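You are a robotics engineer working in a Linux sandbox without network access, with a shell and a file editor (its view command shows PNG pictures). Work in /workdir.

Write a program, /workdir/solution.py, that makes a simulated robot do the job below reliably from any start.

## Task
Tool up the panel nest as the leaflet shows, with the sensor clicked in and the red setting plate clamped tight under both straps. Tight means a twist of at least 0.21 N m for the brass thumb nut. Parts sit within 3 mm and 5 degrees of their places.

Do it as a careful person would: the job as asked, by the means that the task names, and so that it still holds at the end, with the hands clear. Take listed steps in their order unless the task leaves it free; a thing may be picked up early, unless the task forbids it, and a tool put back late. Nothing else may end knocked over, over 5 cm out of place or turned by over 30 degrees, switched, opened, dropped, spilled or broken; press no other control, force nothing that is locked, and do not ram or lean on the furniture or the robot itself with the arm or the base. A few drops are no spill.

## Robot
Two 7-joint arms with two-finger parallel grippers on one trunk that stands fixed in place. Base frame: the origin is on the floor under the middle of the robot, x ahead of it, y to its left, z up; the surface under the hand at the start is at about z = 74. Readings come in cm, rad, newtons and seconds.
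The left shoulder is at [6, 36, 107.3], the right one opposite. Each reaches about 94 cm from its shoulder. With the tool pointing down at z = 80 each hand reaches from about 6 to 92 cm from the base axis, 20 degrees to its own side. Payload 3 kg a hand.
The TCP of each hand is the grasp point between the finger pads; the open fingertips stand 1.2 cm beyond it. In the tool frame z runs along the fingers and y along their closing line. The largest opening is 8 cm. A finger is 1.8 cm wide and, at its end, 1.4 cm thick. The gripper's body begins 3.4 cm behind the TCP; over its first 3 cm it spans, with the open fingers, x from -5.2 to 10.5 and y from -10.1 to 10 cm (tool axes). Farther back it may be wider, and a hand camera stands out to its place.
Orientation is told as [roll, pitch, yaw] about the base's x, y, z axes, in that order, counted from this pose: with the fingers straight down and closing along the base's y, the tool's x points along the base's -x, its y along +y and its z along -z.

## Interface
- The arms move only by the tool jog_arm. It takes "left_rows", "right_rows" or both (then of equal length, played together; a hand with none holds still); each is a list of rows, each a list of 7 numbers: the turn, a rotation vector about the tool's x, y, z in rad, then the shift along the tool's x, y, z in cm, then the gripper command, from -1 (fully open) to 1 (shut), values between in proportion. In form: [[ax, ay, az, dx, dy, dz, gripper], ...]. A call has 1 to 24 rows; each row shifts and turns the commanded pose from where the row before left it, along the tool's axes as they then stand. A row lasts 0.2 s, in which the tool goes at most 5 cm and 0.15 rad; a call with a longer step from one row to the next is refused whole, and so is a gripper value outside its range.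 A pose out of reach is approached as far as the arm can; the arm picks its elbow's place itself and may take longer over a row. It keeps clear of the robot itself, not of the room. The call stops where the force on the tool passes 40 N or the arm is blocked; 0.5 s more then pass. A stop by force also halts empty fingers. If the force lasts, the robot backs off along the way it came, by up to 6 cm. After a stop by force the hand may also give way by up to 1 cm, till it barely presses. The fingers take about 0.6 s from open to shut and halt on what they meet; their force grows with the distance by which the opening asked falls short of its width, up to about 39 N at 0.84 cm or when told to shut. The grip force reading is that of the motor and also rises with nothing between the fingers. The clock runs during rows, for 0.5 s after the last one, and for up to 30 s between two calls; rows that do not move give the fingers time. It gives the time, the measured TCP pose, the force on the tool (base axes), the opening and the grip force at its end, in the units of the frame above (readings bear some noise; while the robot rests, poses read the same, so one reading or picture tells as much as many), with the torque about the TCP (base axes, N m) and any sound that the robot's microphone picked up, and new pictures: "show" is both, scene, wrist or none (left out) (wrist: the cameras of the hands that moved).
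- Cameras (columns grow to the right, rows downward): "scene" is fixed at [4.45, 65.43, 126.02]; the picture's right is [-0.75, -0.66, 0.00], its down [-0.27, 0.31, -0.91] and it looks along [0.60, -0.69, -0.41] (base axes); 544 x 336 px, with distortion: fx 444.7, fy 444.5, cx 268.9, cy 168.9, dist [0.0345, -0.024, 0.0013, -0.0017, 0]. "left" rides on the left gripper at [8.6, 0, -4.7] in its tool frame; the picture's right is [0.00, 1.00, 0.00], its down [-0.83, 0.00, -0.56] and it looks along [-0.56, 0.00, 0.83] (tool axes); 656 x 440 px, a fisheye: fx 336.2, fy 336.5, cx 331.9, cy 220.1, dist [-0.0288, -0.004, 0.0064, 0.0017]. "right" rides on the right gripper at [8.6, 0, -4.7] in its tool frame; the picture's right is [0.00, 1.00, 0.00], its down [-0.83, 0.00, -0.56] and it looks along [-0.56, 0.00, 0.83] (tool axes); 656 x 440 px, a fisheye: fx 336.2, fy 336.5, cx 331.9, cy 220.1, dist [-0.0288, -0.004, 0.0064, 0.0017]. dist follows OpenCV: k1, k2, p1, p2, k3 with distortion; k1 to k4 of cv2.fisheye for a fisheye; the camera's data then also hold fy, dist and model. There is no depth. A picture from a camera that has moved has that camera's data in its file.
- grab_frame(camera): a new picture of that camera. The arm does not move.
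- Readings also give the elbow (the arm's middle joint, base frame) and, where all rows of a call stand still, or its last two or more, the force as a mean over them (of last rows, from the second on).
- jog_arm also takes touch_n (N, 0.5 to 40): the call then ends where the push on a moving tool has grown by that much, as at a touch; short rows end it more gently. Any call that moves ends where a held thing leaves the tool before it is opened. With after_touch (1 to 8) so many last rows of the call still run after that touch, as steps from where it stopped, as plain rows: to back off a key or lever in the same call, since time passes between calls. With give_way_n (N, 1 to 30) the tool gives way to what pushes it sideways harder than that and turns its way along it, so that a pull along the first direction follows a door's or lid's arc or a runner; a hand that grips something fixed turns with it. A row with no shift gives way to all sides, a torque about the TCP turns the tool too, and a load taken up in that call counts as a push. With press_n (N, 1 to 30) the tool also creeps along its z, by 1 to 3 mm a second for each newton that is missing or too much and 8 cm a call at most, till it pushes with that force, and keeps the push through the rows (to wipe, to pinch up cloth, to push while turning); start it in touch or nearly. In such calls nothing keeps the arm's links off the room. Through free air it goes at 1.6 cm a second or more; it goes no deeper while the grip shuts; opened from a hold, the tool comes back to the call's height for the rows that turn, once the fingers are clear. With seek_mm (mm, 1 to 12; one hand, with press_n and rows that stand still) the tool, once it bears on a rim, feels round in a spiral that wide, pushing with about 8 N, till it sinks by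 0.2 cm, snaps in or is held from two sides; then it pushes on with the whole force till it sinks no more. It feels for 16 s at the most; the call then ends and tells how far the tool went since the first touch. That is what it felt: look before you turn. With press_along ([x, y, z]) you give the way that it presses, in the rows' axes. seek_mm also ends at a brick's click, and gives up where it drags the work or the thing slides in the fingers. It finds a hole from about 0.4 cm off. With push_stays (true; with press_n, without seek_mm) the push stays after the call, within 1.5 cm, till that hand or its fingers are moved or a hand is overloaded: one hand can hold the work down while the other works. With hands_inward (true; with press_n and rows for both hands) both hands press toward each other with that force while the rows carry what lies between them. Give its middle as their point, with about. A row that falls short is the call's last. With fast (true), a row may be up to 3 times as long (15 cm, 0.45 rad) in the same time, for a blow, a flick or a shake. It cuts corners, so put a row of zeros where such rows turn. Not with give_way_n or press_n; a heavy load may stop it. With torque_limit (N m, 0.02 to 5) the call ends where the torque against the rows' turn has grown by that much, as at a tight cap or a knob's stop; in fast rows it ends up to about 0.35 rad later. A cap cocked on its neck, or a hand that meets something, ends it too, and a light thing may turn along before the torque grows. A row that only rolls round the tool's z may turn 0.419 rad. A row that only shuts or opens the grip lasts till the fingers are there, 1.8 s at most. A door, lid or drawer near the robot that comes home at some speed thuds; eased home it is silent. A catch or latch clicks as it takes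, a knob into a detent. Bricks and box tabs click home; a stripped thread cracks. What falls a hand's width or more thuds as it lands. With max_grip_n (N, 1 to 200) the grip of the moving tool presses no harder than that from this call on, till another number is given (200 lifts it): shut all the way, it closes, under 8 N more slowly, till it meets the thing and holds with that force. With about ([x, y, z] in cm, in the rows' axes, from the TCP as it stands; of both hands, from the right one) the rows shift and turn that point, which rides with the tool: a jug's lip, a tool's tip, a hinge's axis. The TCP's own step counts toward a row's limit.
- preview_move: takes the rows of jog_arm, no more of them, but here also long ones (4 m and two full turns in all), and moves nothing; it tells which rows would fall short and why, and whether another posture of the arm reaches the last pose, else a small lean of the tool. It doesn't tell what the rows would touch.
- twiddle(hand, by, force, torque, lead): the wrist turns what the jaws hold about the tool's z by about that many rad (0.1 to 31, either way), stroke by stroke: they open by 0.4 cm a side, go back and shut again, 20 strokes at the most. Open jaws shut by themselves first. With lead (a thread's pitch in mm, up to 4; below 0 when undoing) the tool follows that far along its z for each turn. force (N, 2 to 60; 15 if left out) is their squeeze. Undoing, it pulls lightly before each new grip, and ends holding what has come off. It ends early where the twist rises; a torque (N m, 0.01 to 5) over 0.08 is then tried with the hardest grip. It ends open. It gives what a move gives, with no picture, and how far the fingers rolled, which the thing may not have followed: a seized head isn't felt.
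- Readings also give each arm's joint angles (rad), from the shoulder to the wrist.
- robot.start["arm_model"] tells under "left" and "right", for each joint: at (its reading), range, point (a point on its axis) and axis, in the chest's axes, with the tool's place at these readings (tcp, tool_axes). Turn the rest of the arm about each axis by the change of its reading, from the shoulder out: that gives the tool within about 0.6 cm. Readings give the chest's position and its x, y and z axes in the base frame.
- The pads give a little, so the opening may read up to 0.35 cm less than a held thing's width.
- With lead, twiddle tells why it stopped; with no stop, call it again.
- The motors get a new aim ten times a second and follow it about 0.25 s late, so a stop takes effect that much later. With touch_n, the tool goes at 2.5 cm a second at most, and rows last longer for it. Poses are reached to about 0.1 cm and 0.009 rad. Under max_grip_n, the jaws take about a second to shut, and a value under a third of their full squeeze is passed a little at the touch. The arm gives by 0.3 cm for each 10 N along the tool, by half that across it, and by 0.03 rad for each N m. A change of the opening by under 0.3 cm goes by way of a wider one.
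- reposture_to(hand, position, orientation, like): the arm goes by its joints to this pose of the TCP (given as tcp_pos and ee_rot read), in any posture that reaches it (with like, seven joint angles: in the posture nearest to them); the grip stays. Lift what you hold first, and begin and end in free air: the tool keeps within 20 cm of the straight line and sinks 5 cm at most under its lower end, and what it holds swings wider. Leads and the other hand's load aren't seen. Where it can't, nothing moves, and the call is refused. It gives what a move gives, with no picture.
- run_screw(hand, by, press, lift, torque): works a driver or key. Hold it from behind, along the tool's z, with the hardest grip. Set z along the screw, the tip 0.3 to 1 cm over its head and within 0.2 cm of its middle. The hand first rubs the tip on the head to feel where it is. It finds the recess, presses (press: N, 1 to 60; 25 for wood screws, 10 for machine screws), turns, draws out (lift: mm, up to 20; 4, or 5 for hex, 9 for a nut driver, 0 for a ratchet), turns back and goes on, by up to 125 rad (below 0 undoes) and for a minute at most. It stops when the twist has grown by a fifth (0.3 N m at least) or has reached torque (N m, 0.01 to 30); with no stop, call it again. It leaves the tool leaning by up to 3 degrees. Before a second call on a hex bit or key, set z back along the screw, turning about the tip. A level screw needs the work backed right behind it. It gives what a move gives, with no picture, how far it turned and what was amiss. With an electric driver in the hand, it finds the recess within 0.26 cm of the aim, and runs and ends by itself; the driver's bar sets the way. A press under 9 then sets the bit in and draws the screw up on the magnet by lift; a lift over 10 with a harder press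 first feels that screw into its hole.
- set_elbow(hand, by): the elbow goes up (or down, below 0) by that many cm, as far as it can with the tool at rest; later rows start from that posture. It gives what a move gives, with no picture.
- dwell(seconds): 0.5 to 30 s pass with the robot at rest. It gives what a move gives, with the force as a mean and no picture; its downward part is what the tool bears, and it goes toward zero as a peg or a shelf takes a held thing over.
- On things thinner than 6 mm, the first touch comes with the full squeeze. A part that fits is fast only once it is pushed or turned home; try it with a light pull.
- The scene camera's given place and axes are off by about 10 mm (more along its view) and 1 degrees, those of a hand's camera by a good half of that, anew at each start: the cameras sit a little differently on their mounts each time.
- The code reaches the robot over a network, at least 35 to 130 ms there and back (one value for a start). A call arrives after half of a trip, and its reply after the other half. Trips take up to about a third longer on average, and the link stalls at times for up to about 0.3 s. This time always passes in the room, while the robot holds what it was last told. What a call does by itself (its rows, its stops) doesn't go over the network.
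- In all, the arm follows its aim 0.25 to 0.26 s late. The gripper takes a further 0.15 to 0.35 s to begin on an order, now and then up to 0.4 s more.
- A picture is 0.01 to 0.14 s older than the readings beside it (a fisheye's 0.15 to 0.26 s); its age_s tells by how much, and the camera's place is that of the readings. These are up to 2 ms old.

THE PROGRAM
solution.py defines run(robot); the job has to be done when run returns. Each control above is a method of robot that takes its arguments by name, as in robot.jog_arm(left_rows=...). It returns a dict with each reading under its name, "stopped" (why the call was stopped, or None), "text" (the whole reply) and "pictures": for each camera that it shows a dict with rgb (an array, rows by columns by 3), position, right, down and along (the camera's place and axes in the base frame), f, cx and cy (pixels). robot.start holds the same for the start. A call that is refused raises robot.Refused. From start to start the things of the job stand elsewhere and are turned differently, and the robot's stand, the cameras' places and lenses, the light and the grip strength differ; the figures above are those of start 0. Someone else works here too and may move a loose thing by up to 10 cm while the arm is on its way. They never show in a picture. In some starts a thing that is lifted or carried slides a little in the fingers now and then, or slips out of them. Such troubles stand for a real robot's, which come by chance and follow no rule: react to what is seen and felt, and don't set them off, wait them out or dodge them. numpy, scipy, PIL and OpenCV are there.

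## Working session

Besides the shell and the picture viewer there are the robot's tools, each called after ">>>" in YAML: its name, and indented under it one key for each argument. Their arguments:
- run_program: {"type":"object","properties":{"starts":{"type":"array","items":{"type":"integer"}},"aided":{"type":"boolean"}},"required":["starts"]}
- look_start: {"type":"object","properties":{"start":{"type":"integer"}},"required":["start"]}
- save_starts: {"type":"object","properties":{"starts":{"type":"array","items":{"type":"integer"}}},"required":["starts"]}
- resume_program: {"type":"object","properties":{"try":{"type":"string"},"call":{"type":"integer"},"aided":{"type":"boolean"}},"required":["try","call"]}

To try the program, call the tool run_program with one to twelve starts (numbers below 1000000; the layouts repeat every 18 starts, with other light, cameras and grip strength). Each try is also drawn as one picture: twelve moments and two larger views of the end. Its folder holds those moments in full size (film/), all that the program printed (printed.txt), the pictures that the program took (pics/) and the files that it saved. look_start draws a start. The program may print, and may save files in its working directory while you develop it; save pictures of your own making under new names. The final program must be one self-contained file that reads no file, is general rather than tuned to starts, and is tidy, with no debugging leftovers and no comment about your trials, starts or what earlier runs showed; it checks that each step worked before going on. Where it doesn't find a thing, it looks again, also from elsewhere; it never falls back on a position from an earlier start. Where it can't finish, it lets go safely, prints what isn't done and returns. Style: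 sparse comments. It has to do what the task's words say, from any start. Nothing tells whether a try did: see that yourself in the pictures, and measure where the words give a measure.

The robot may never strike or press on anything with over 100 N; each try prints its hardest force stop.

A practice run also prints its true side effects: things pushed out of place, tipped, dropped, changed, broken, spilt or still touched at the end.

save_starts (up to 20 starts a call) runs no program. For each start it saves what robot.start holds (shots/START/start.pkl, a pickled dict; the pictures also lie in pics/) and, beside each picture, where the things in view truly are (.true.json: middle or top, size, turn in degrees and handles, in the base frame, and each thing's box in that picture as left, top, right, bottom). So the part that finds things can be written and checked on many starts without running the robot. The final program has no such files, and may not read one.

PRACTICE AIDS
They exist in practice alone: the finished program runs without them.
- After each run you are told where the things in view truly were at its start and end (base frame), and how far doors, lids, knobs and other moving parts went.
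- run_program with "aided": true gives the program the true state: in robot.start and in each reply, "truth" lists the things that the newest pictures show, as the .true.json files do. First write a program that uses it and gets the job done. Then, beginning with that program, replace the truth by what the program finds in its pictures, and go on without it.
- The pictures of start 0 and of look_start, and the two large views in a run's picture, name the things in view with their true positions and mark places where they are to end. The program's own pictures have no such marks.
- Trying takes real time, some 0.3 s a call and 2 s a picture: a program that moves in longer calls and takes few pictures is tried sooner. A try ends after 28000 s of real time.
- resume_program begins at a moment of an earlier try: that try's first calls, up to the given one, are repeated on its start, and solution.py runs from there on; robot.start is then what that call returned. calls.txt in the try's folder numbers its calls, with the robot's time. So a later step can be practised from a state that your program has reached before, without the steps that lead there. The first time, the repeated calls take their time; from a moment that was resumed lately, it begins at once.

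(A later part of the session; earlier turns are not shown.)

>>> run_program:
  starts: [1016,1017,1018,1019,1020,1021,1022,1023]
  aided: false

```text
start 1016: the program ran to its end; ended at 1408 s after 557 calls; force stops 0; side effects: none; picture: runs/017_start1016/film.png
truly, at the start (base frame, cm): lifter shoe middle [54.4, 35.6, 75.2], turned -101.0 degrees; corner locator middle [61.3, 9.6, 75.4], turned 3.0 degrees; lifter shoe middle [71.0, 0.3, 75.2], turned 4.0 degrees; corner locator middle [74.7, 22.3, 75.4], turned -103.0 degrees; lifter shoe middle [60.6, 13.5, 75.2], turned -55.0 degrees; corner locator middle [52.1, 6.9, 75.4], turned -27.0 degrees; lifter shoe middle [49.5, 11.8, 75.2], turned 64.0 degrees; corner locator middle [61.1, 28.2, 75.4], turned -25.0 degrees; setting plate middle [75.5, -61.4, 75.7], turned -154.0 degrees; clamp riser middle [58.0, -40.9, 75.1], turned -161.0 degrees; strap clamp middle [48.2, -24.1, 74.5], turned -54.0 degrees; clamp riser middle [59.8, -51.4, 75.1], turned 149.0 degrees; strap clamp middle [61.7, -27.9, 74.5], turned 51.0 degrees; gloss sensor middle [67.7, 4.4, 75.0], turned 6.0 degrees; brass thumb nut middle [63.6, -37.2, 74.9], turned -96.0 degrees; brass thumb nut middle [88.8, -30.3, 74.9], turned 38.0 degrees
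truly, at the end (base frame, cm): lifter shoe middle [62.0, -13.4, 76.0], turned -111.0 degrees; corner locator middle [64.2, -15.7, 76.5], turned -90.0 degrees; lifter shoe middle [62.0, -6.6, 76.0], turned 29.0 degrees; corner locator middle [55.7, -15.7, 76.5], turned -180.0 degrees; lifter shoe middle [58.0, -13.4, 76.0], turned -57.0 degrees; corner locator middle [64.2, -4.2, 76.5], turned 0.0 degrees; lifter shoe middle [58.0, -6.6, 76.0], turned 117.0 degrees; corner locator middle [55.7, -4.2, 76.5], turned 90.0 degrees; setting plate middle [59.9, -9.9, 78.8], turned -90.0 degrees; clamp riser middle [60.0, -0.4, 77.1], turned -120.0 degrees; strap clamp middle [60.0, -17.9, 78.6], turned -90.0 degrees; clamp riser middle [60.0, -19.5, 77.1], turned 161.0 degrees; strap clamp middle [60.0, -2.1, 78.6], turned 90.0 degrees; gloss sensor middle [60.0, -10.0, 76.0], turned 2.0 degrees; brass thumb nut middle [60.0, -0.5, 80.0], turned -126.0 degrees; brass thumb nut middle [60.0, -19.5, 80.0], turned 23.0 degrees
The nest is tooled up and clamped.

start 1017: the program ran to its end; ended at 1422 s after 587 calls; force stops 0; side effects: none; picture: runs/017_start1017/film.png
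truly, at the start (base frame, cm): lifter shoe middle [43.5, -6.5, 75.2], turned -171.0 degrees; corner locator middle [43.3, 23.2, 75.4], turned -126.0 degrees; lifter shoe middle [76.8, -0.5, 75.2], turned -72.0 degrees; corner locator middle [84.1, 25.1, 75.4], turned -63.0 degrees; lifter shoe middle [39.2, 11.9, 75.2], turned 124.0 degrees; corner locator middle [78.0, 14.0, 75.4], turned -21.0 degrees; lifter shoe middle [60.5, 29.1, 75.1], turned -33.0 degrees; corner locator middle [78.8, 21.0, 75.4], turned 42.0 degrees; setting plate middle [73.1, -39.0, 75.7], turned 85.0 degrees; clamp riser middle [45.1, -25.5, 75.1], turned -67.0 degrees; strap clamp middle [46.9, -49.6, 74.5], turned -36.0 degrees; clamp riser middle [47.6, -6.4, 75.1], turned 157.0 degrees; strap clamp middle [68.6, -62.9, 74.5], turned 71.0 degrees; gloss sensor middle [72.5, -8.9, 75.0], turned -120.0 degrees; brass thumb nut middle [70.0, -3.8, 74.9], turned -44.0 degrees; brass thumb nut middle [60.2, -45.4, 74.9], turned -150.0 degrees
truly, at the end (base frame, cm): lifter shoe middle [58.0, -6.6, 76.0], turned 154.0 degrees; corner locator middle [64.2, -15.7, 76.5], turned -90.0 degrees; lifter shoe middle [62.0, -13.4, 76.0], turned -153.0 degrees; corner locator middle [55.7, -15.7, 76.5], turned 180.0 degrees; lifter shoe middle [58.0, -13.4, 76.0], turned 47.0 degrees; corner locator middle [64.3, -4.2, 76.5], turned 0.0 degrees; lifter shoe middle [62.0, -6.6, 76.0], turned 16.0 degrees; corner locator middle [55.8, -4.2, 76.5], turned 90.0 degrees; setting plate middle [59.9, -10.0, 78.8], turned 90.0 degrees; clamp riser middle [60.0, -19.5, 77.1], turned -9.0 degrees; strap clamp middle [60.0, -17.9, 78.6], turned -90.0 degrees; clamp riser middle [60.0, -0.5, 77.1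], turned -142.0 degrees; strap clamp middle [59.9, -2.1, 78.6], turned 90.0 degrees; gloss sensor middle [60.0, -10.0, 76.0], turned -141.0 degrees; brass thumb nut middle [60.0, -0.5, 80.0], turned -64.0 degrees; brass thumb nut middle [60.0, -19.5, 80.0], turned -172.0 degrees
Setback: the clamp riser is no longer where it was
The nest is tooled up and clamped.

start 1018: the program ran to its end; ended at 1580 s after 590 calls; force stops 0; side effects: none; picture: runs/017_start1018/film.png
truly, at the start (base frame, cm): lifter shoe middle [72.8, 34.5, 75.1], turned -79.0 degrees; corner locator middle [44.1, 35.5, 75.4], turned 116.0 degrees; lifter shoe middle [40.6, 28.4, 75.2], turned -120.0 degrees; corner locator middle [74.3, 29.8, 75.4], turned 89.0 degrees; lifter shoe middle [48.3, 11.3, 75.2], turned 92.0 degrees; corner locator middle [45.0, 46.5, 75.4], turned -174.0 degrees; lifter shoe middle [62.0, 37.1, 75.2], turned -155.0 degrees; corner locator middle [49.1, 4.2, 75.4], turned 115.0 degrees; setting plate middle [67.0, -12.0, 75.7], turned -90.0 degrees; clamp riser middle [59.5, -5.3, 75.1], turned -161.0 degrees; strap clamp middle [44.3, -24.6, 74.5], turned -31.0 degrees; clamp riser middle [58.7, -15.9, 75.1], turned 140.0 degrees; strap clamp middle [74.8, -33.6, 74.5], turned -50.0 degrees; gloss sensor middle [46.9, 18.3, 75.0], turned -32.0 degrees; brass thumb nut middle [75.6, -19.9, 74.9], turned 98.0 degrees; brass thumb nut middle [74.7, 6.7, 74.9], turned -150.0 degrees
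truly, at the end (base frame, cm): corner locator middle [64.3, 4.2, 76.5], turned -90.0 degrees; corner locator middle [64.3, 15.8, 76.5], turned 0.0 degrees; corner locator middle [55.7, 4.2, 76.5], turned 180.0 degrees; corner locator middle [55.7, 15.7, 76.5], turned 90.0 degrees; setting plate middle [60.0, 10.0, 78.8], turned -90.0 degrees; clamp riser middle [60.0, 19.5, 77.1], turned -179.0 degrees; strap clamp middle [60.0, 18.0, 78.6], turned 90.0 degrees; clamp riser middle [60.0, 0.5, 77.1], turned -139.0 degrees; strap clamp middle [60.0, 2.0, 78.6], turned -91.0 degrees; brass thumb nut middle [60.0, 0.5, 80.0], turned 73.0 degrees; brass thumb nut middle [60.0, 19.5, 80.0], turned -173.0 degrees
The nest is tooled up and clamped.

start 1019: the program ran to its end; ended at 1513 s after 616 calls; force stops 0; side effects: none; picture: runs/017_start1019/film.png
truly, at the start (base frame, cm): lifter shoe middle [55.5, 36.2, 75.2], turned 33.0 degrees; corner locator middle [61.9, 18.0, 74.8], turned -70.0 degrees; lifter shoe middle [87.7, 38.9, 75.2], turned -29.0 degrees; corner locator middle [49.7, 15.3, 75.4], turned 92.0 degrees; lifter shoe middle [80.3, 7.8, 75.2], turned -174.0 degrees; corner locator middle [80.0, -0.5, 75.4], turned 32.0 degrees; lifter shoe middle [58.9, -9.6, 75.2], turned -39.0 degrees; corner locator middle [84.9, -4.2, 75.4], turned 143.0 degrees; setting plate middle [80.2, -25.3, 75.7], turned -174.0 degrees; clamp riser middle [57.2, -4.1, 75.1], turned 107.0 degrees; strap clamp middle [74.2, -36.0, 74.5], turned 30.0 degrees; clamp riser middle [59.2, -18.4, 75.1], turned -37.0 degrees; strap clamp middle [64.8, -46.7, 74.5], turned 11.0 degrees; gloss sensor middle [83.8, 26.9, 75.0], turned 114.0 degrees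; brass thumb nut middle [60.4, -35.9, 74.9], turned -19.0 degrees; brass thumb nut middle [92.2, -33.5, 74.9], turned -66.0 degrees
truly, at the end (base frame, cm): lifter shoe middle [72.0, -1.6, 76.0], turned 87.0 degrees; corner locator middle [74.3, -10.7, 76.5], turned -90.0 degrees; lifter shoe middle [72.0, -8.4, 76.0], turned -93.0 degrees; corner locator middle [74.3, 0.8, 76.5], turned 0.0 degrees; lifter shoe middle [68.0, -8.3, 76.0], turned 5.0 degrees; corner locator middle [65.8, 0.8, 76.5], turned 90.0 degrees; lifter shoe middle [68.0, -1.5, 76.0], turned -39.0 degrees; corner locator middle [65.7, -10.7, 76.5], turned 180.0 degrees; setting plate middle [70.0, -5.0, 78.8], turned -90.0 degrees; clamp riser middle [70.0, 4.5, 77.1], turned 101.0 degrees; strap clamp middle [69.9, 2.9, 78.6], turned 90.0 degrees; clamp riser middle [70.0, -14.4, 77.1], turned -37.0 degrees; strap clamp middle [70.0, -12.9, 78.6], turned -90.0 degrees; gloss sensor middle [70.0, -5.0, 76.0], turned 122.0 degrees; brass thumb nut middle [70.0, 4.5, 80.0], turned -35.0 degrees; brass thumb nut middle [70.0, -14.5, 80.0], turned -90.0 degrees
Setback: the lifter shoe is no longer where it was
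The nest is tooled up and clamped.

start 1020: the program ran to its end; ended at 1467 s after 589 calls; force stops 0; side effects: none; picture: runs/017_start1020/film.png
truly, at the start (base frame, cm): lifter shoe middle [73.4, 17.0, 75.2], turned -154.0 degrees; corner locator middle [44.9, 17.7, 75.4], turned -1.0 degrees; lifter shoe middle [58.8, 14.3, 75.1], turned 31.0 degrees; corner locator middle [72.6, 3.3, 75.4], turned 42.0 degrees; lifter shoe middle [66.8, 46.0, 75.2], turned 147.0 degrees; corner locator middle [79.5, 42.0, 75.4], turned -110.0 degrees; lifter shoe middle [57.5, 41.5, 75.2], turned -52.0 degrees; corner locator middle [49.9, 24.5, 75.4], turned 156.0 degrees; setting plate middle [57.2, -26.1, 75.7], turned 88.0 degrees; clamp riser middle [72.1, 12.9, 75.1], turned 52.0 degrees; strap clamp middle [70.2, -31.2, 74.5], turned 136.0 degrees; clamp riser middle [39.4, -17.6, 75.1], turned -124.0 degrees; strap clamp middle [73.0, -42.0, 74.5], turned 163.0 degrees; gloss sensor middle [74.2, 22.6, 75.0], turned 63.0 degrees; brass thumb nut middle [71.4, -12.1, 74.9], turned 59.0 degrees; brass thumb nut middle [50.1, -41.6, 74.9], turned 55.0 degrees
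truly, at the end (base frame, cm): lifter shoe middle [58.0, -3.4, 76.0], turned -127.0 degrees; corner locator middle [64.2, 5.7, 76.5], turned 0.0 degrees; lifter shoe middle [62.0, -3.4, 76.0], turned -179.0 degrees; corner locator middle [55.7, 5.7, 76.5], turned 90.0 degrees; lifter shoe middle [58.0, 3.4, 76.0], turned 25.0 degrees; corner locator middle [64.2, -5.8, 76.5], turned -90.0 degrees; lifter shoe middle [62.0, 3.4, 76.0], turned -69.0 degrees; corner locator middle [55.7, -5.7, 76.5], turned 180.0 degrees; setting plate middle [60.0, 0.0, 78.8], turned 90.0 degrees; clamp riser middle [60.0, -9.5, 77.1], turned 113.0 degrees; strap clamp middle [59.9, 7.9, 78.6], turned 89.0 degrees; clamp riser middle [60.0, 9.5, 77.1], turned -49.0 degrees; strap clamp middle [60.0, -7.9, 78.6], turned -90.0 degrees; gloss sensor middle [60.0, 0.0, 76.0], turned 93.0 degrees; brass thumb nut middle [60.0, 9.5, 80.0], turned 38.0 degrees; brass thumb nut middle [60.0, -9.5, 80.0], turned 31.0 degrees
The nest is tooled up and clamped.

start 1021: the program ran to its end; ended at 1676 s after 691 calls; force stops 0; side effects: none; picture: runs/017_start1021/film.png
truly, at the start (base frame, cm): lifter shoe middle [51.0, 26.9, 75.2], turned 132.0 degrees; corner locator middle [75.0, 45.6, 75.7], turned 80.0 degrees; lifter shoe middle [60.1, 30.0, 75.2], turned 103.0 degrees; corner locator middle [51.3, 46.9, 75.4], turned 77.0 degrees; lifter shoe middle [78.6, 38.3, 75.1], turned -173.0 degrees; corner locator middle [80.1, 30.3, 75.4], turned 10.0 degrees; lifter shoe middle [89.7, 31.5, 75.2], turned -87.0 degrees; corner locator middle [79.7, 16.4, 75.4], turned -88.0 degrees; setting plate middle [75.1, -12.6, 75.7], turned 62.0 degrees; clamp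 riser middle [56.1, -28.4, 75.1], turned 180.0 degrees; strap clamp middle [90.1, -24.1, 74.5], turned -124.0 degrees; clamp riser middle [55.1, -11.6, 75.1], turned 124.0 degrees; strap clamp middle [54.7, -37.3, 74.5], turned 17.0 degrees; gloss sensor middle [80.2, 7.3, 75.0], turned -164.0 degrees; brass thumb nut middle [67.3, -47.8, 74.9], turned 132.0 degrees; brass thumb nut middle [84.1, -32.6, 74.9], turned 172.0 degrees
truly, at the end (base frame, cm): lifter shoe middle [63.0, 8.4, 76.0], turned 118.0 degrees; corner locator middle [60.7, -0.7, 76.5], turned 180.0 degrees; lifter shoe middle [67.0, 1.6, 76.0], turned 66.0 degrees; corner locator middle [60.8, 10.7, 76.5], turned 90.0 degrees; lifter shoe middle [67.0, 8.4, 76.0], turned 146.0 degrees; corner locator middle [69.3, 10.7, 76.5], turned 0.0 degrees; lifter shoe middle [63.0, 1.6, 76.0], turned -53.0 degrees; corner locator middle [69.3, -0.7, 76.5], turned -90.0 degrees; setting plate middle [65.0, 5.0, 78.8], turned 90.0 degrees; clamp riser middle [65.0, -4.4, 77.1], turned 178.0 degrees; strap clamp middle [64.9, -2.9, 78.6], turned -89.0 degrees; clamp riser middle [65.0, 14.6, 77.1], turned 170.0 degrees; strap clamp middle [65.0, 12.9, 78.6], turned 89.0 degrees; gloss sensor middle [65.0, 5.0, 76.0], turned -175.0 degrees; brass thumb nut middle [65.0, -4.5, 80.0], turned 97.0 degrees; brass thumb nut middle [65.0, 14.5, 80.0], turned 142.0 degrees
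Setback: the corner locator slipped out of the fingers
Setback: the setting plate is no longer where it was
The nest is tooled up and clamped.

start 1022: the program ran to its end; ended at 1449 s after 606 calls; force stops 0; side effects: none; picture: runs/017_start1022/film.png
truly, at the start (base frame, cm): lifter shoe middle [41.1, 14.0, 75.2], turned 1.0 degrees; corner locator middle [41.3, -1.1, 75.4], turned -152.0 degrees; lifter shoe middle [72.8, 4.8, 75.2], turned 80.0 degrees; corner locator middle [81.1, 16.6, 75.4], turned 65.0 degrees; lifter shoe middle [52.2, 5.9, 75.2], turned -48.0 degrees; corner locator middle [49.0, -11.3, 75.4], turned 123.0 degrees; lifter shoe middle [68.9, -3.7, 75.1], turned -178.0 degrees; corner locator middle [72.7, -2.4, 75.4], turned 88.0 degrees; setting plate middle [67.9, -34.9, 75.7], turned -93.0 degrees; clamp riser middle [68.5, -61.6, 75.1], turned 32.0 degrees; strap clamp middle [71.9, -53.6, 74.5], turned -109.0 degrees; clamp riser middle [44.2, -23.1, 75.1], turned 1.0 degrees; strap clamp middle [51.4, -42.8, 74.5], turned -176.0 degrees; gloss sensor middle [50.5, -16.4, 75.0], turned -6.0 degrees; brass thumb nut middle [42.6, -14.3, 74.9], turned 18.0 degrees; brass thumb nut middle [48.9, -49.6, 74.9], turned 37.0 degrees
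truly, at the end (base frame, cm): lifter shoe middle [62.0, -18.4, 76.0], turned 1.0 degrees; corner locator middle [55.7, -20.8, 76.5], turned -180.0 degrees; lifter shoe middle [58.0, -11.6, 76.0], turned 88.0 degrees; corner locator middle [64.3, -20.8, 76.5], turned -90.0 degrees; lifter shoe middle [58.0, -18.4, 76.0], turned -45.0 degrees; corner locator middle [55.7, -9.3, 76.5], turned 90.0 degrees; lifter shoe middle [62.0, -11.6, 76.0], turned -23.0 degrees; corner locator middle [64.2, -9.2, 76.5], turned 0.0 degrees; setting plate middle [59.9, -15.1, 78.8], turned -90.0 degrees; clamp riser middle [60.0, -5.5, 77.1], turned 177.0 degrees; strap clamp middle [60.0, -7.2, 78.6], turned 91.0 degrees; clamp riser middle [60.0, -24.5, 77.1], turned -78.0 degrees; strap clamp middle [60.0, -23.0, 78.6], turned -90.0 degrees; gloss sensor middle [60.0, -15.0, 76.0], turned 18.0 degrees; brass thumb nut middle [60.0, -5.5, 80.0], turned -5.0 degrees; brass thumb nut middle [60.0, -24.5, 80.0], turned 22.0 degrees
Setback: the clamp riser is no longer where it was
The nest is tooled up and clamped.

start 1023: the program ran to its end; ended at 1559 s after 622 calls; force stops 0; side effects: none; picture: runs/017_start1023/film.png
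truly, at the start (base frame, cm): lifter shoe middle [67.3, 45.5, 75.1], turned 173.0 degrees; corner locator middle [62.1, 44.9, 75.4], turned -159.0 degrees; lifter shoe middle [49.6, 18.8, 75.2], turned 146.0 degrees; corner locator middle [42.5, 35.6, 75.4], turned 90.0 degrees; lifter shoe middle [69.8, 13.5, 74.8], turned 103.0 degrees; corner locator middle [75.0, 11.8, 75.4], turned -156.0 degrees; lifter shoe middle [51.0, 27.5, 75.1], turned -127.0 degrees; corner locator middle [45.1, 14.5, 75.4], turned -40.0 degrees; setting plate middle [66.3, -33.9, 75.7], turned -11.0 degrees; clamp riser middle [44.2, -34.9, 75.1], turned 13.0 degrees; strap clamp middle [52.0, -16.5, 74.5], turned -27.0 degrees; clamp riser middle [51.8, -22.1, 75.1], turned 42.0 degrees; strap clamp middle [73.4, -6.7, 74.5], turned -47.0 degrees; gloss sensor middle [71.6, 2.0, 75.0], turned -147.0 degrees; brass thumb nut middle [70.4, -20.5, 74.9], turned 34.0 degrees; brass thumb nut middle [74.2, -48.6, 74.9], turned 57.0 degrees
truly, at the end (base frame, cm): lifter shoe middle [62.0, 3.4, 76.0], turned -29.0 degrees; corner locator middle [64.3, -5.7, 76.6], turned -90.0 degrees; lifter shoe middle [62.0, -3.4, 76.0], turned 87.0 degrees; corner locator middle [55.7, 5.7, 76.5], turned 90.0 degrees; lifter shoe middle [58.0, 3.4, 76.0], turned -169.0 degrees; corner locator middle [55.7, -5.7, 76.5], turned -180.0 degrees; lifter shoe middle [58.0, -3.4, 76.0], turned 95.0 degrees; corner locator middle [64.3, 5.8, 76.5], turned 0.0 degrees; setting plate middle [60.1, 0.0, 78.8], turned 91.0 degrees; clamp riser middle [60.0, -9.4, 77.1], turned 75.0 degrees; strap clamp middle [60.0, -7.9, 78.6], turned -90.0 degrees; clamp riser middle [60.0, 9.6, 77.1], turned 65.0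 degrees; strap clamp middle [60.1, 8.0, 78.6], turned 92.0 degrees; gloss sensor middle [60.0, 0.0, 76.0], turned -153.0 degrees; brass thumb nut middle [60.0, 9.5, 80.0], turned 15.0 degrees; brass thumb nut middle [60.0, -9.5, 80.0], turned 39.0 degrees
The nest is tooled up and clamped.
```

```bash
cd /workdir && md5sum solution.py && wc -l solution.py && ls runs | tail -20 && ls runs/017_start1018 runs/017_start1018/film && cat runs/017_start1018/printed.txt | tail -40 && ls runs/017_start1018/pics | grep png | wc -l
```

```text
3c0759118826366011862907bcc17826  solution.py
1746 solution.py
014_start20
014_start3
014_start31
014_start8
015_start1008
015_start1009
015_start1010
015_start1011
015_start1012
015_start1013
015_start1014
015_start1015
017_start1016
017_start1017
017_start1018
017_start1019
017_start1020
017_start1021
017_start1022
017_start1023
runs/017_start1018:
calls.txt
film
film.png
pics
printed.txt
solution.py

runs/017_start1018/film:
00_0s.png
01_39s.png
02_106s.png
03_149s.png
04_208s.png
05_342s.png
06_473s.png
07_723s.png
08_846s.png
09_1063s.png
10_1384s.png
11_1580s.png
The nest is tooled up and clamped.
148
```

>>> run_program:
  starts: [1024,1025]

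```text
start 1024: the program ran to its end; ended at 1497 s after 633 calls; force stops 0; side effects: none; picture: runs/018_start1024/film.png
truly, at the start (base frame, cm): lifter shoe middle [51.6, 3.9, 75.1], turned 12.0 degrees; corner locator middle [72.3, 2.1, 75.4], turned -75.0 degrees; lifter shoe middle [56.7, 39.5, 75.2], turned -154.0 degrees; corner locator middle [71.3, 20.6, 75.4], turned -117.0 degrees; lifter shoe middle [72.6, 9.5, 75.2], turned 87.0 degrees; corner locator middle [61.8, 23.8, 75.5], turned -16.0 degrees; lifter shoe middle [69.0, -7.3, 75.2], turned 26.0 degrees; corner locator middle [38.6, 14.7, 75.4], turned -80.0 degrees; setting plate middle [59.6, -31.8, 75.7], turned 112.0 degrees; clamp riser middle [48.7, -11.8, 75.1], turned -52.0 degrees; strap clamp middle [77.6, -42.6, 74.5], turned -74.0 degrees; clamp riser middle [67.9, -47.8, 75.1], turned -82.0 degrees; strap clamp middle [54.7, -46.3, 74.5], turned -151.0 degrees; gloss sensor middle [79.7, 8.2, 75.0], turned -158.0 degrees; brass thumb nut middle [69.8, -28.3, 74.9], turned 15.0 degrees; brass thumb nut middle [45.2, -28.5, 74.9], turned -95.0 degrees
truly, at the end (base frame, cm): lifter shoe middle [58.0, -13.4, 76.0], turned 16.0 degrees; corner locator middle [64.2, -4.2, 76.5], turned 0.0 degrees; lifter shoe middle [58.0, -6.6, 76.0], turned 163.0 degrees; corner locator middle [55.7, -15.7, 76.5], turned 180.0 degrees; lifter shoe middle [62.0, -13.4, 76.0], turned 24.0 degrees; corner locator middle [55.7, -4.2, 76.5], turned 90.0 degrees; lifter shoe middle [62.0, -6.6, 76.0], turned 1.0 degrees; corner locator middle [64.3, -15.8, 76.5], turned -90.0 degrees; setting plate middle [59.9, -10.0, 78.8], turned 90.0 degrees; clamp riser middle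 [60.0, -0.5, 77.1], turned 38.0 degrees; strap clamp middle [60.0, -2.2, 78.6], turned 90.0 degrees; clamp riser middle [60.0, -19.6, 77.1], turned -86.0 degrees; strap clamp middle [59.9, -17.9, 78.6], turned -90.0 degrees; gloss sensor middle [60.0, -10.0, 76.0], turned -158.0 degrees; brass thumb nut middle [60.0, -0.5, 80.0], turned -13.0 degrees; brass thumb nut middle [60.0, -19.5, 80.0], turned -111.0 degrees
Setback: the lifter shoe is no longer where it was
The nest is tooled up and clamped.

start 1025: the program ran to its end; ended at 4325 s after 2575 calls; force stops 0; side effects: ns nut1 on the floor; picture: runs/018_start1025/film.png
truly, at the start (base frame, cm): lifter shoe middle [46.6, 22.7, 75.2], turned 172.0 degrees; corner locator middle [71.5, 21.0, 75.4], turned 92.0 degrees; lifter shoe middle [76.3, 9.3, 75.2], turned -52.0 degrees; corner locator middle [73.2, 33.8, 75.4], turned -22.0 degrees; lifter shoe middle [54.2, 9.8, 75.2], turned 156.0 degrees; corner locator middle [54.9, 42.7, 75.4], turned 157.0 degrees; lifter shoe middle [47.4, 4.1, 75.2], turned 114.0 degrees; corner locator middle [38.6, 15.4, 75.4], turned -158.0 degrees; setting plate middle [49.0, -27.2, 75.7], turned 16.0 degrees; clamp riser middle [74.4, 0.2, 75.1], turned -35.0 degrees; strap clamp middle [73.1, -37.5, 74.5], turned 65.0 degrees; clamp riser middle [47.6, -3.1, 75.1], turned 81.0 degrees; strap clamp middle [64.6, -50.5, 74.5], turned -154.0 degrees; gloss sensor middle [68.6, -14.8, 75.0], turned -138.0 degrees; brass thumb nut middle [73.7, -8.8, 74.9], turned 78.0 degrees; brass thumb nut middle [67.1, -40.3, 74.9], turned -162.0 degrees
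truly, at the end (base frame, cm): corner locator middle [55.7, 0.7, 76.5], turned 90.0 degrees; lifter shoe middle [62.0, -1.5, 76.0], turned -31.0 degrees; corner locator middle [64.3, 0.8, 76.5], turned 0.0 degrees; corner locator middle [64.3, -10.7, 76.5], turned -90.0 degrees; corner locator middle [55.7, -10.7, 76.5], turned 180.0 degrees; setting plate middle [60.0, -5.0, 78.8], turned 90.0 degrees; clamp riser middle [60.0, -14.5, 77.1], turned 17.0 degrees; strap clamp middle [60.0, 2.9, 78.6], turned 90.0 degrees; clamp riser middle [60.0, 4.5, 77.1], turned 109.0 degrees; strap clamp middle [60.0, -12.9, 78.6], turned -90.0 degrees; brass thumb nut middle [60.0, 4.5, 80.8], turned 86.0 degrees
Setback: the thumb nut slipped out of the fingers
Setback: the thumb nut slipped out of the fingers
Setback: no loose thumb nut was found
Setback: no loose thumb nut was found
Setback: no loose thumb nut was found
Setback: no loose thumb nut was found
Setback: no loose thumb nut was found
Setback: no loose thumb nut was found
Setback: no loose thumb nut was found
Setback: no loose thumb nut was found
Setback: no loose thumb nut was found
Setback: no loose thumb nut was found
Setback: no loose thumb nut was found
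Setback: no loose thumb nut was found
Setback: no loose thumb nut was found
Setback: no loose thumb nut was found
Not done: 1 x thumb nut not in place; a thumb nut is not tight
```

View /workdir/runs/018_start1025/film.png

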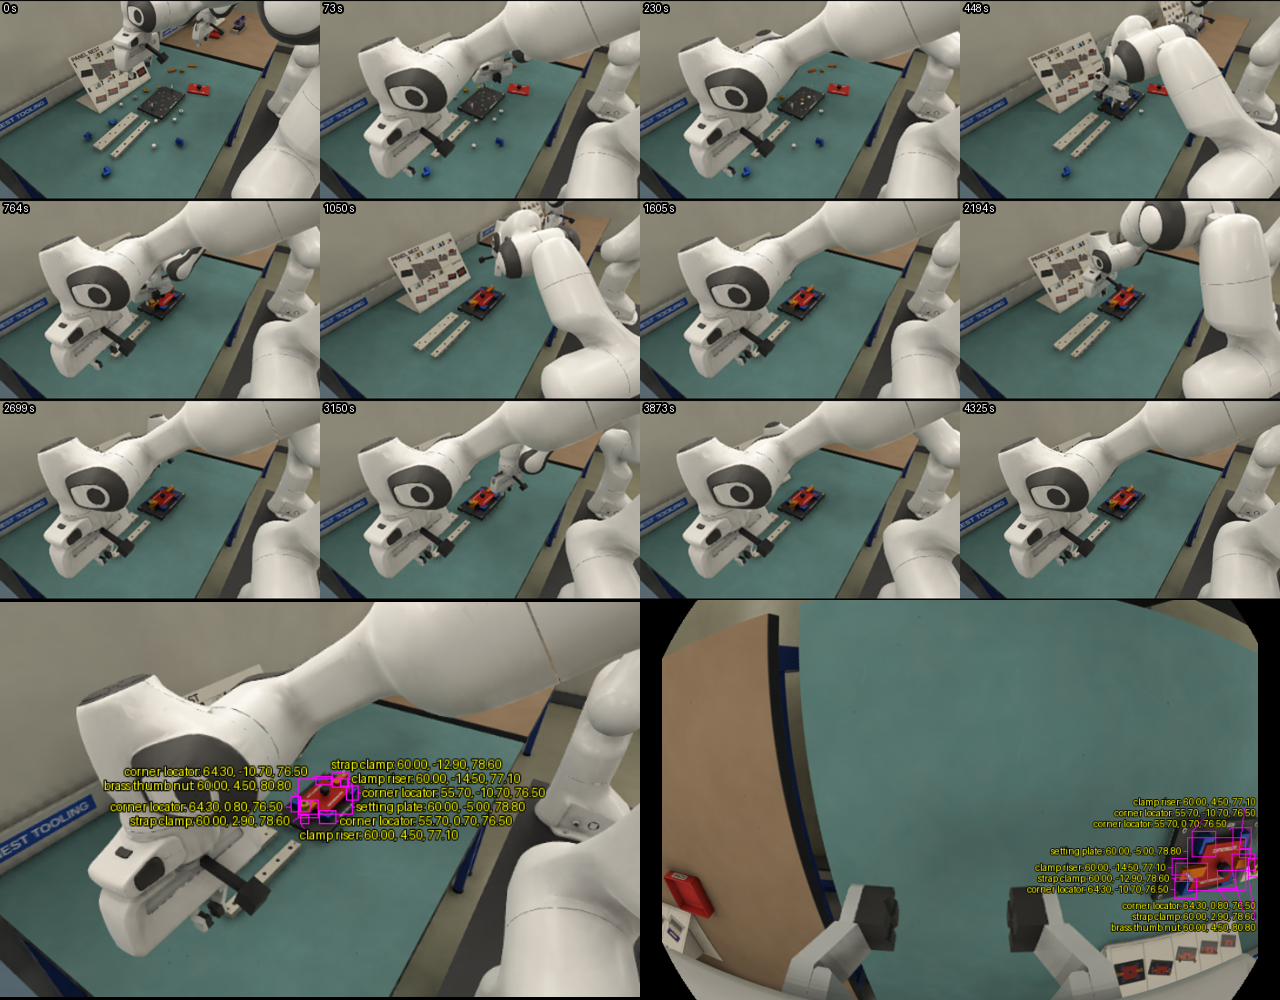

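```bash
cd /workdir && ls dev dev/* | head -80; wc -l runs/018_start1025/calls.txt; sed -n 1,5p runs/018_start1025/calls.txt | cut -c1-300; grep -n twiddle runs/018_start1025/calls.txt | cut -c1-300
```

```text
dev/base0.py
dev/bench0.pkl
dev/bench13.pkl
dev/bench16.pkl
dev/bench4.pkl
dev/bench8.pkl
dev/build.sh
dev/cal0.py
dev/chaos.py
dev/dims.py
dev/e1.py
dev/e2.py
dev/e3.py
dev/e4.py
dev/e5.py
dev/ed.py
dev/fits.pkl
dev/lg
dev/load.py
dev/loose0.pkl
dev/loose11.pkl
dev/loose13.pkl
dev/loose14.pkl
dev/loose15.pkl
dev/loose16.pkl
dev/loose4.pkl
dev/loose8.pkl
dev/meas.py
dev/mont.py
dev/mv.py
dev/n1.py
dev/n10.py
dev/n11.py
dev/n2.py
dev/n3.py
dev/n4.py
dev/n5.py
dev/n6.py
dev/n7.py
dev/n8.py
dev/n9.py
dev/nut.py
dev/pp.py
dev/prof.py
dev/r1.py
dev/rp.py
dev/sm.py
dev/st.py
dev/t1.py
dev/t2.py
dev/t3.py
dev/t4.py
dev/t5.py
dev/t6.py
dev/t7.py
dev/t8.py
dev/tmp_arm.py
dev/tr.py
dev/x1.py
dev/x2.py
dev/x3.py
dev/z_debug.py

dev:
base0.py
bench0.pkl
bench13.pkl
bench16.pkl
bench4.pkl
bench8.pkl
build.sh
cal0.py
chaos.py
dims.py
e1.py
e2.py
e3.py
e4.py
e5.py
ed.py
2575 runs/018_start1025/calls.txt
1 1.4 s jog_arm
2 3.9 s jog_arm
3 5.3 s jog_arm
4 7.2 s jog_arm
5 9.5 s jog_arm
```

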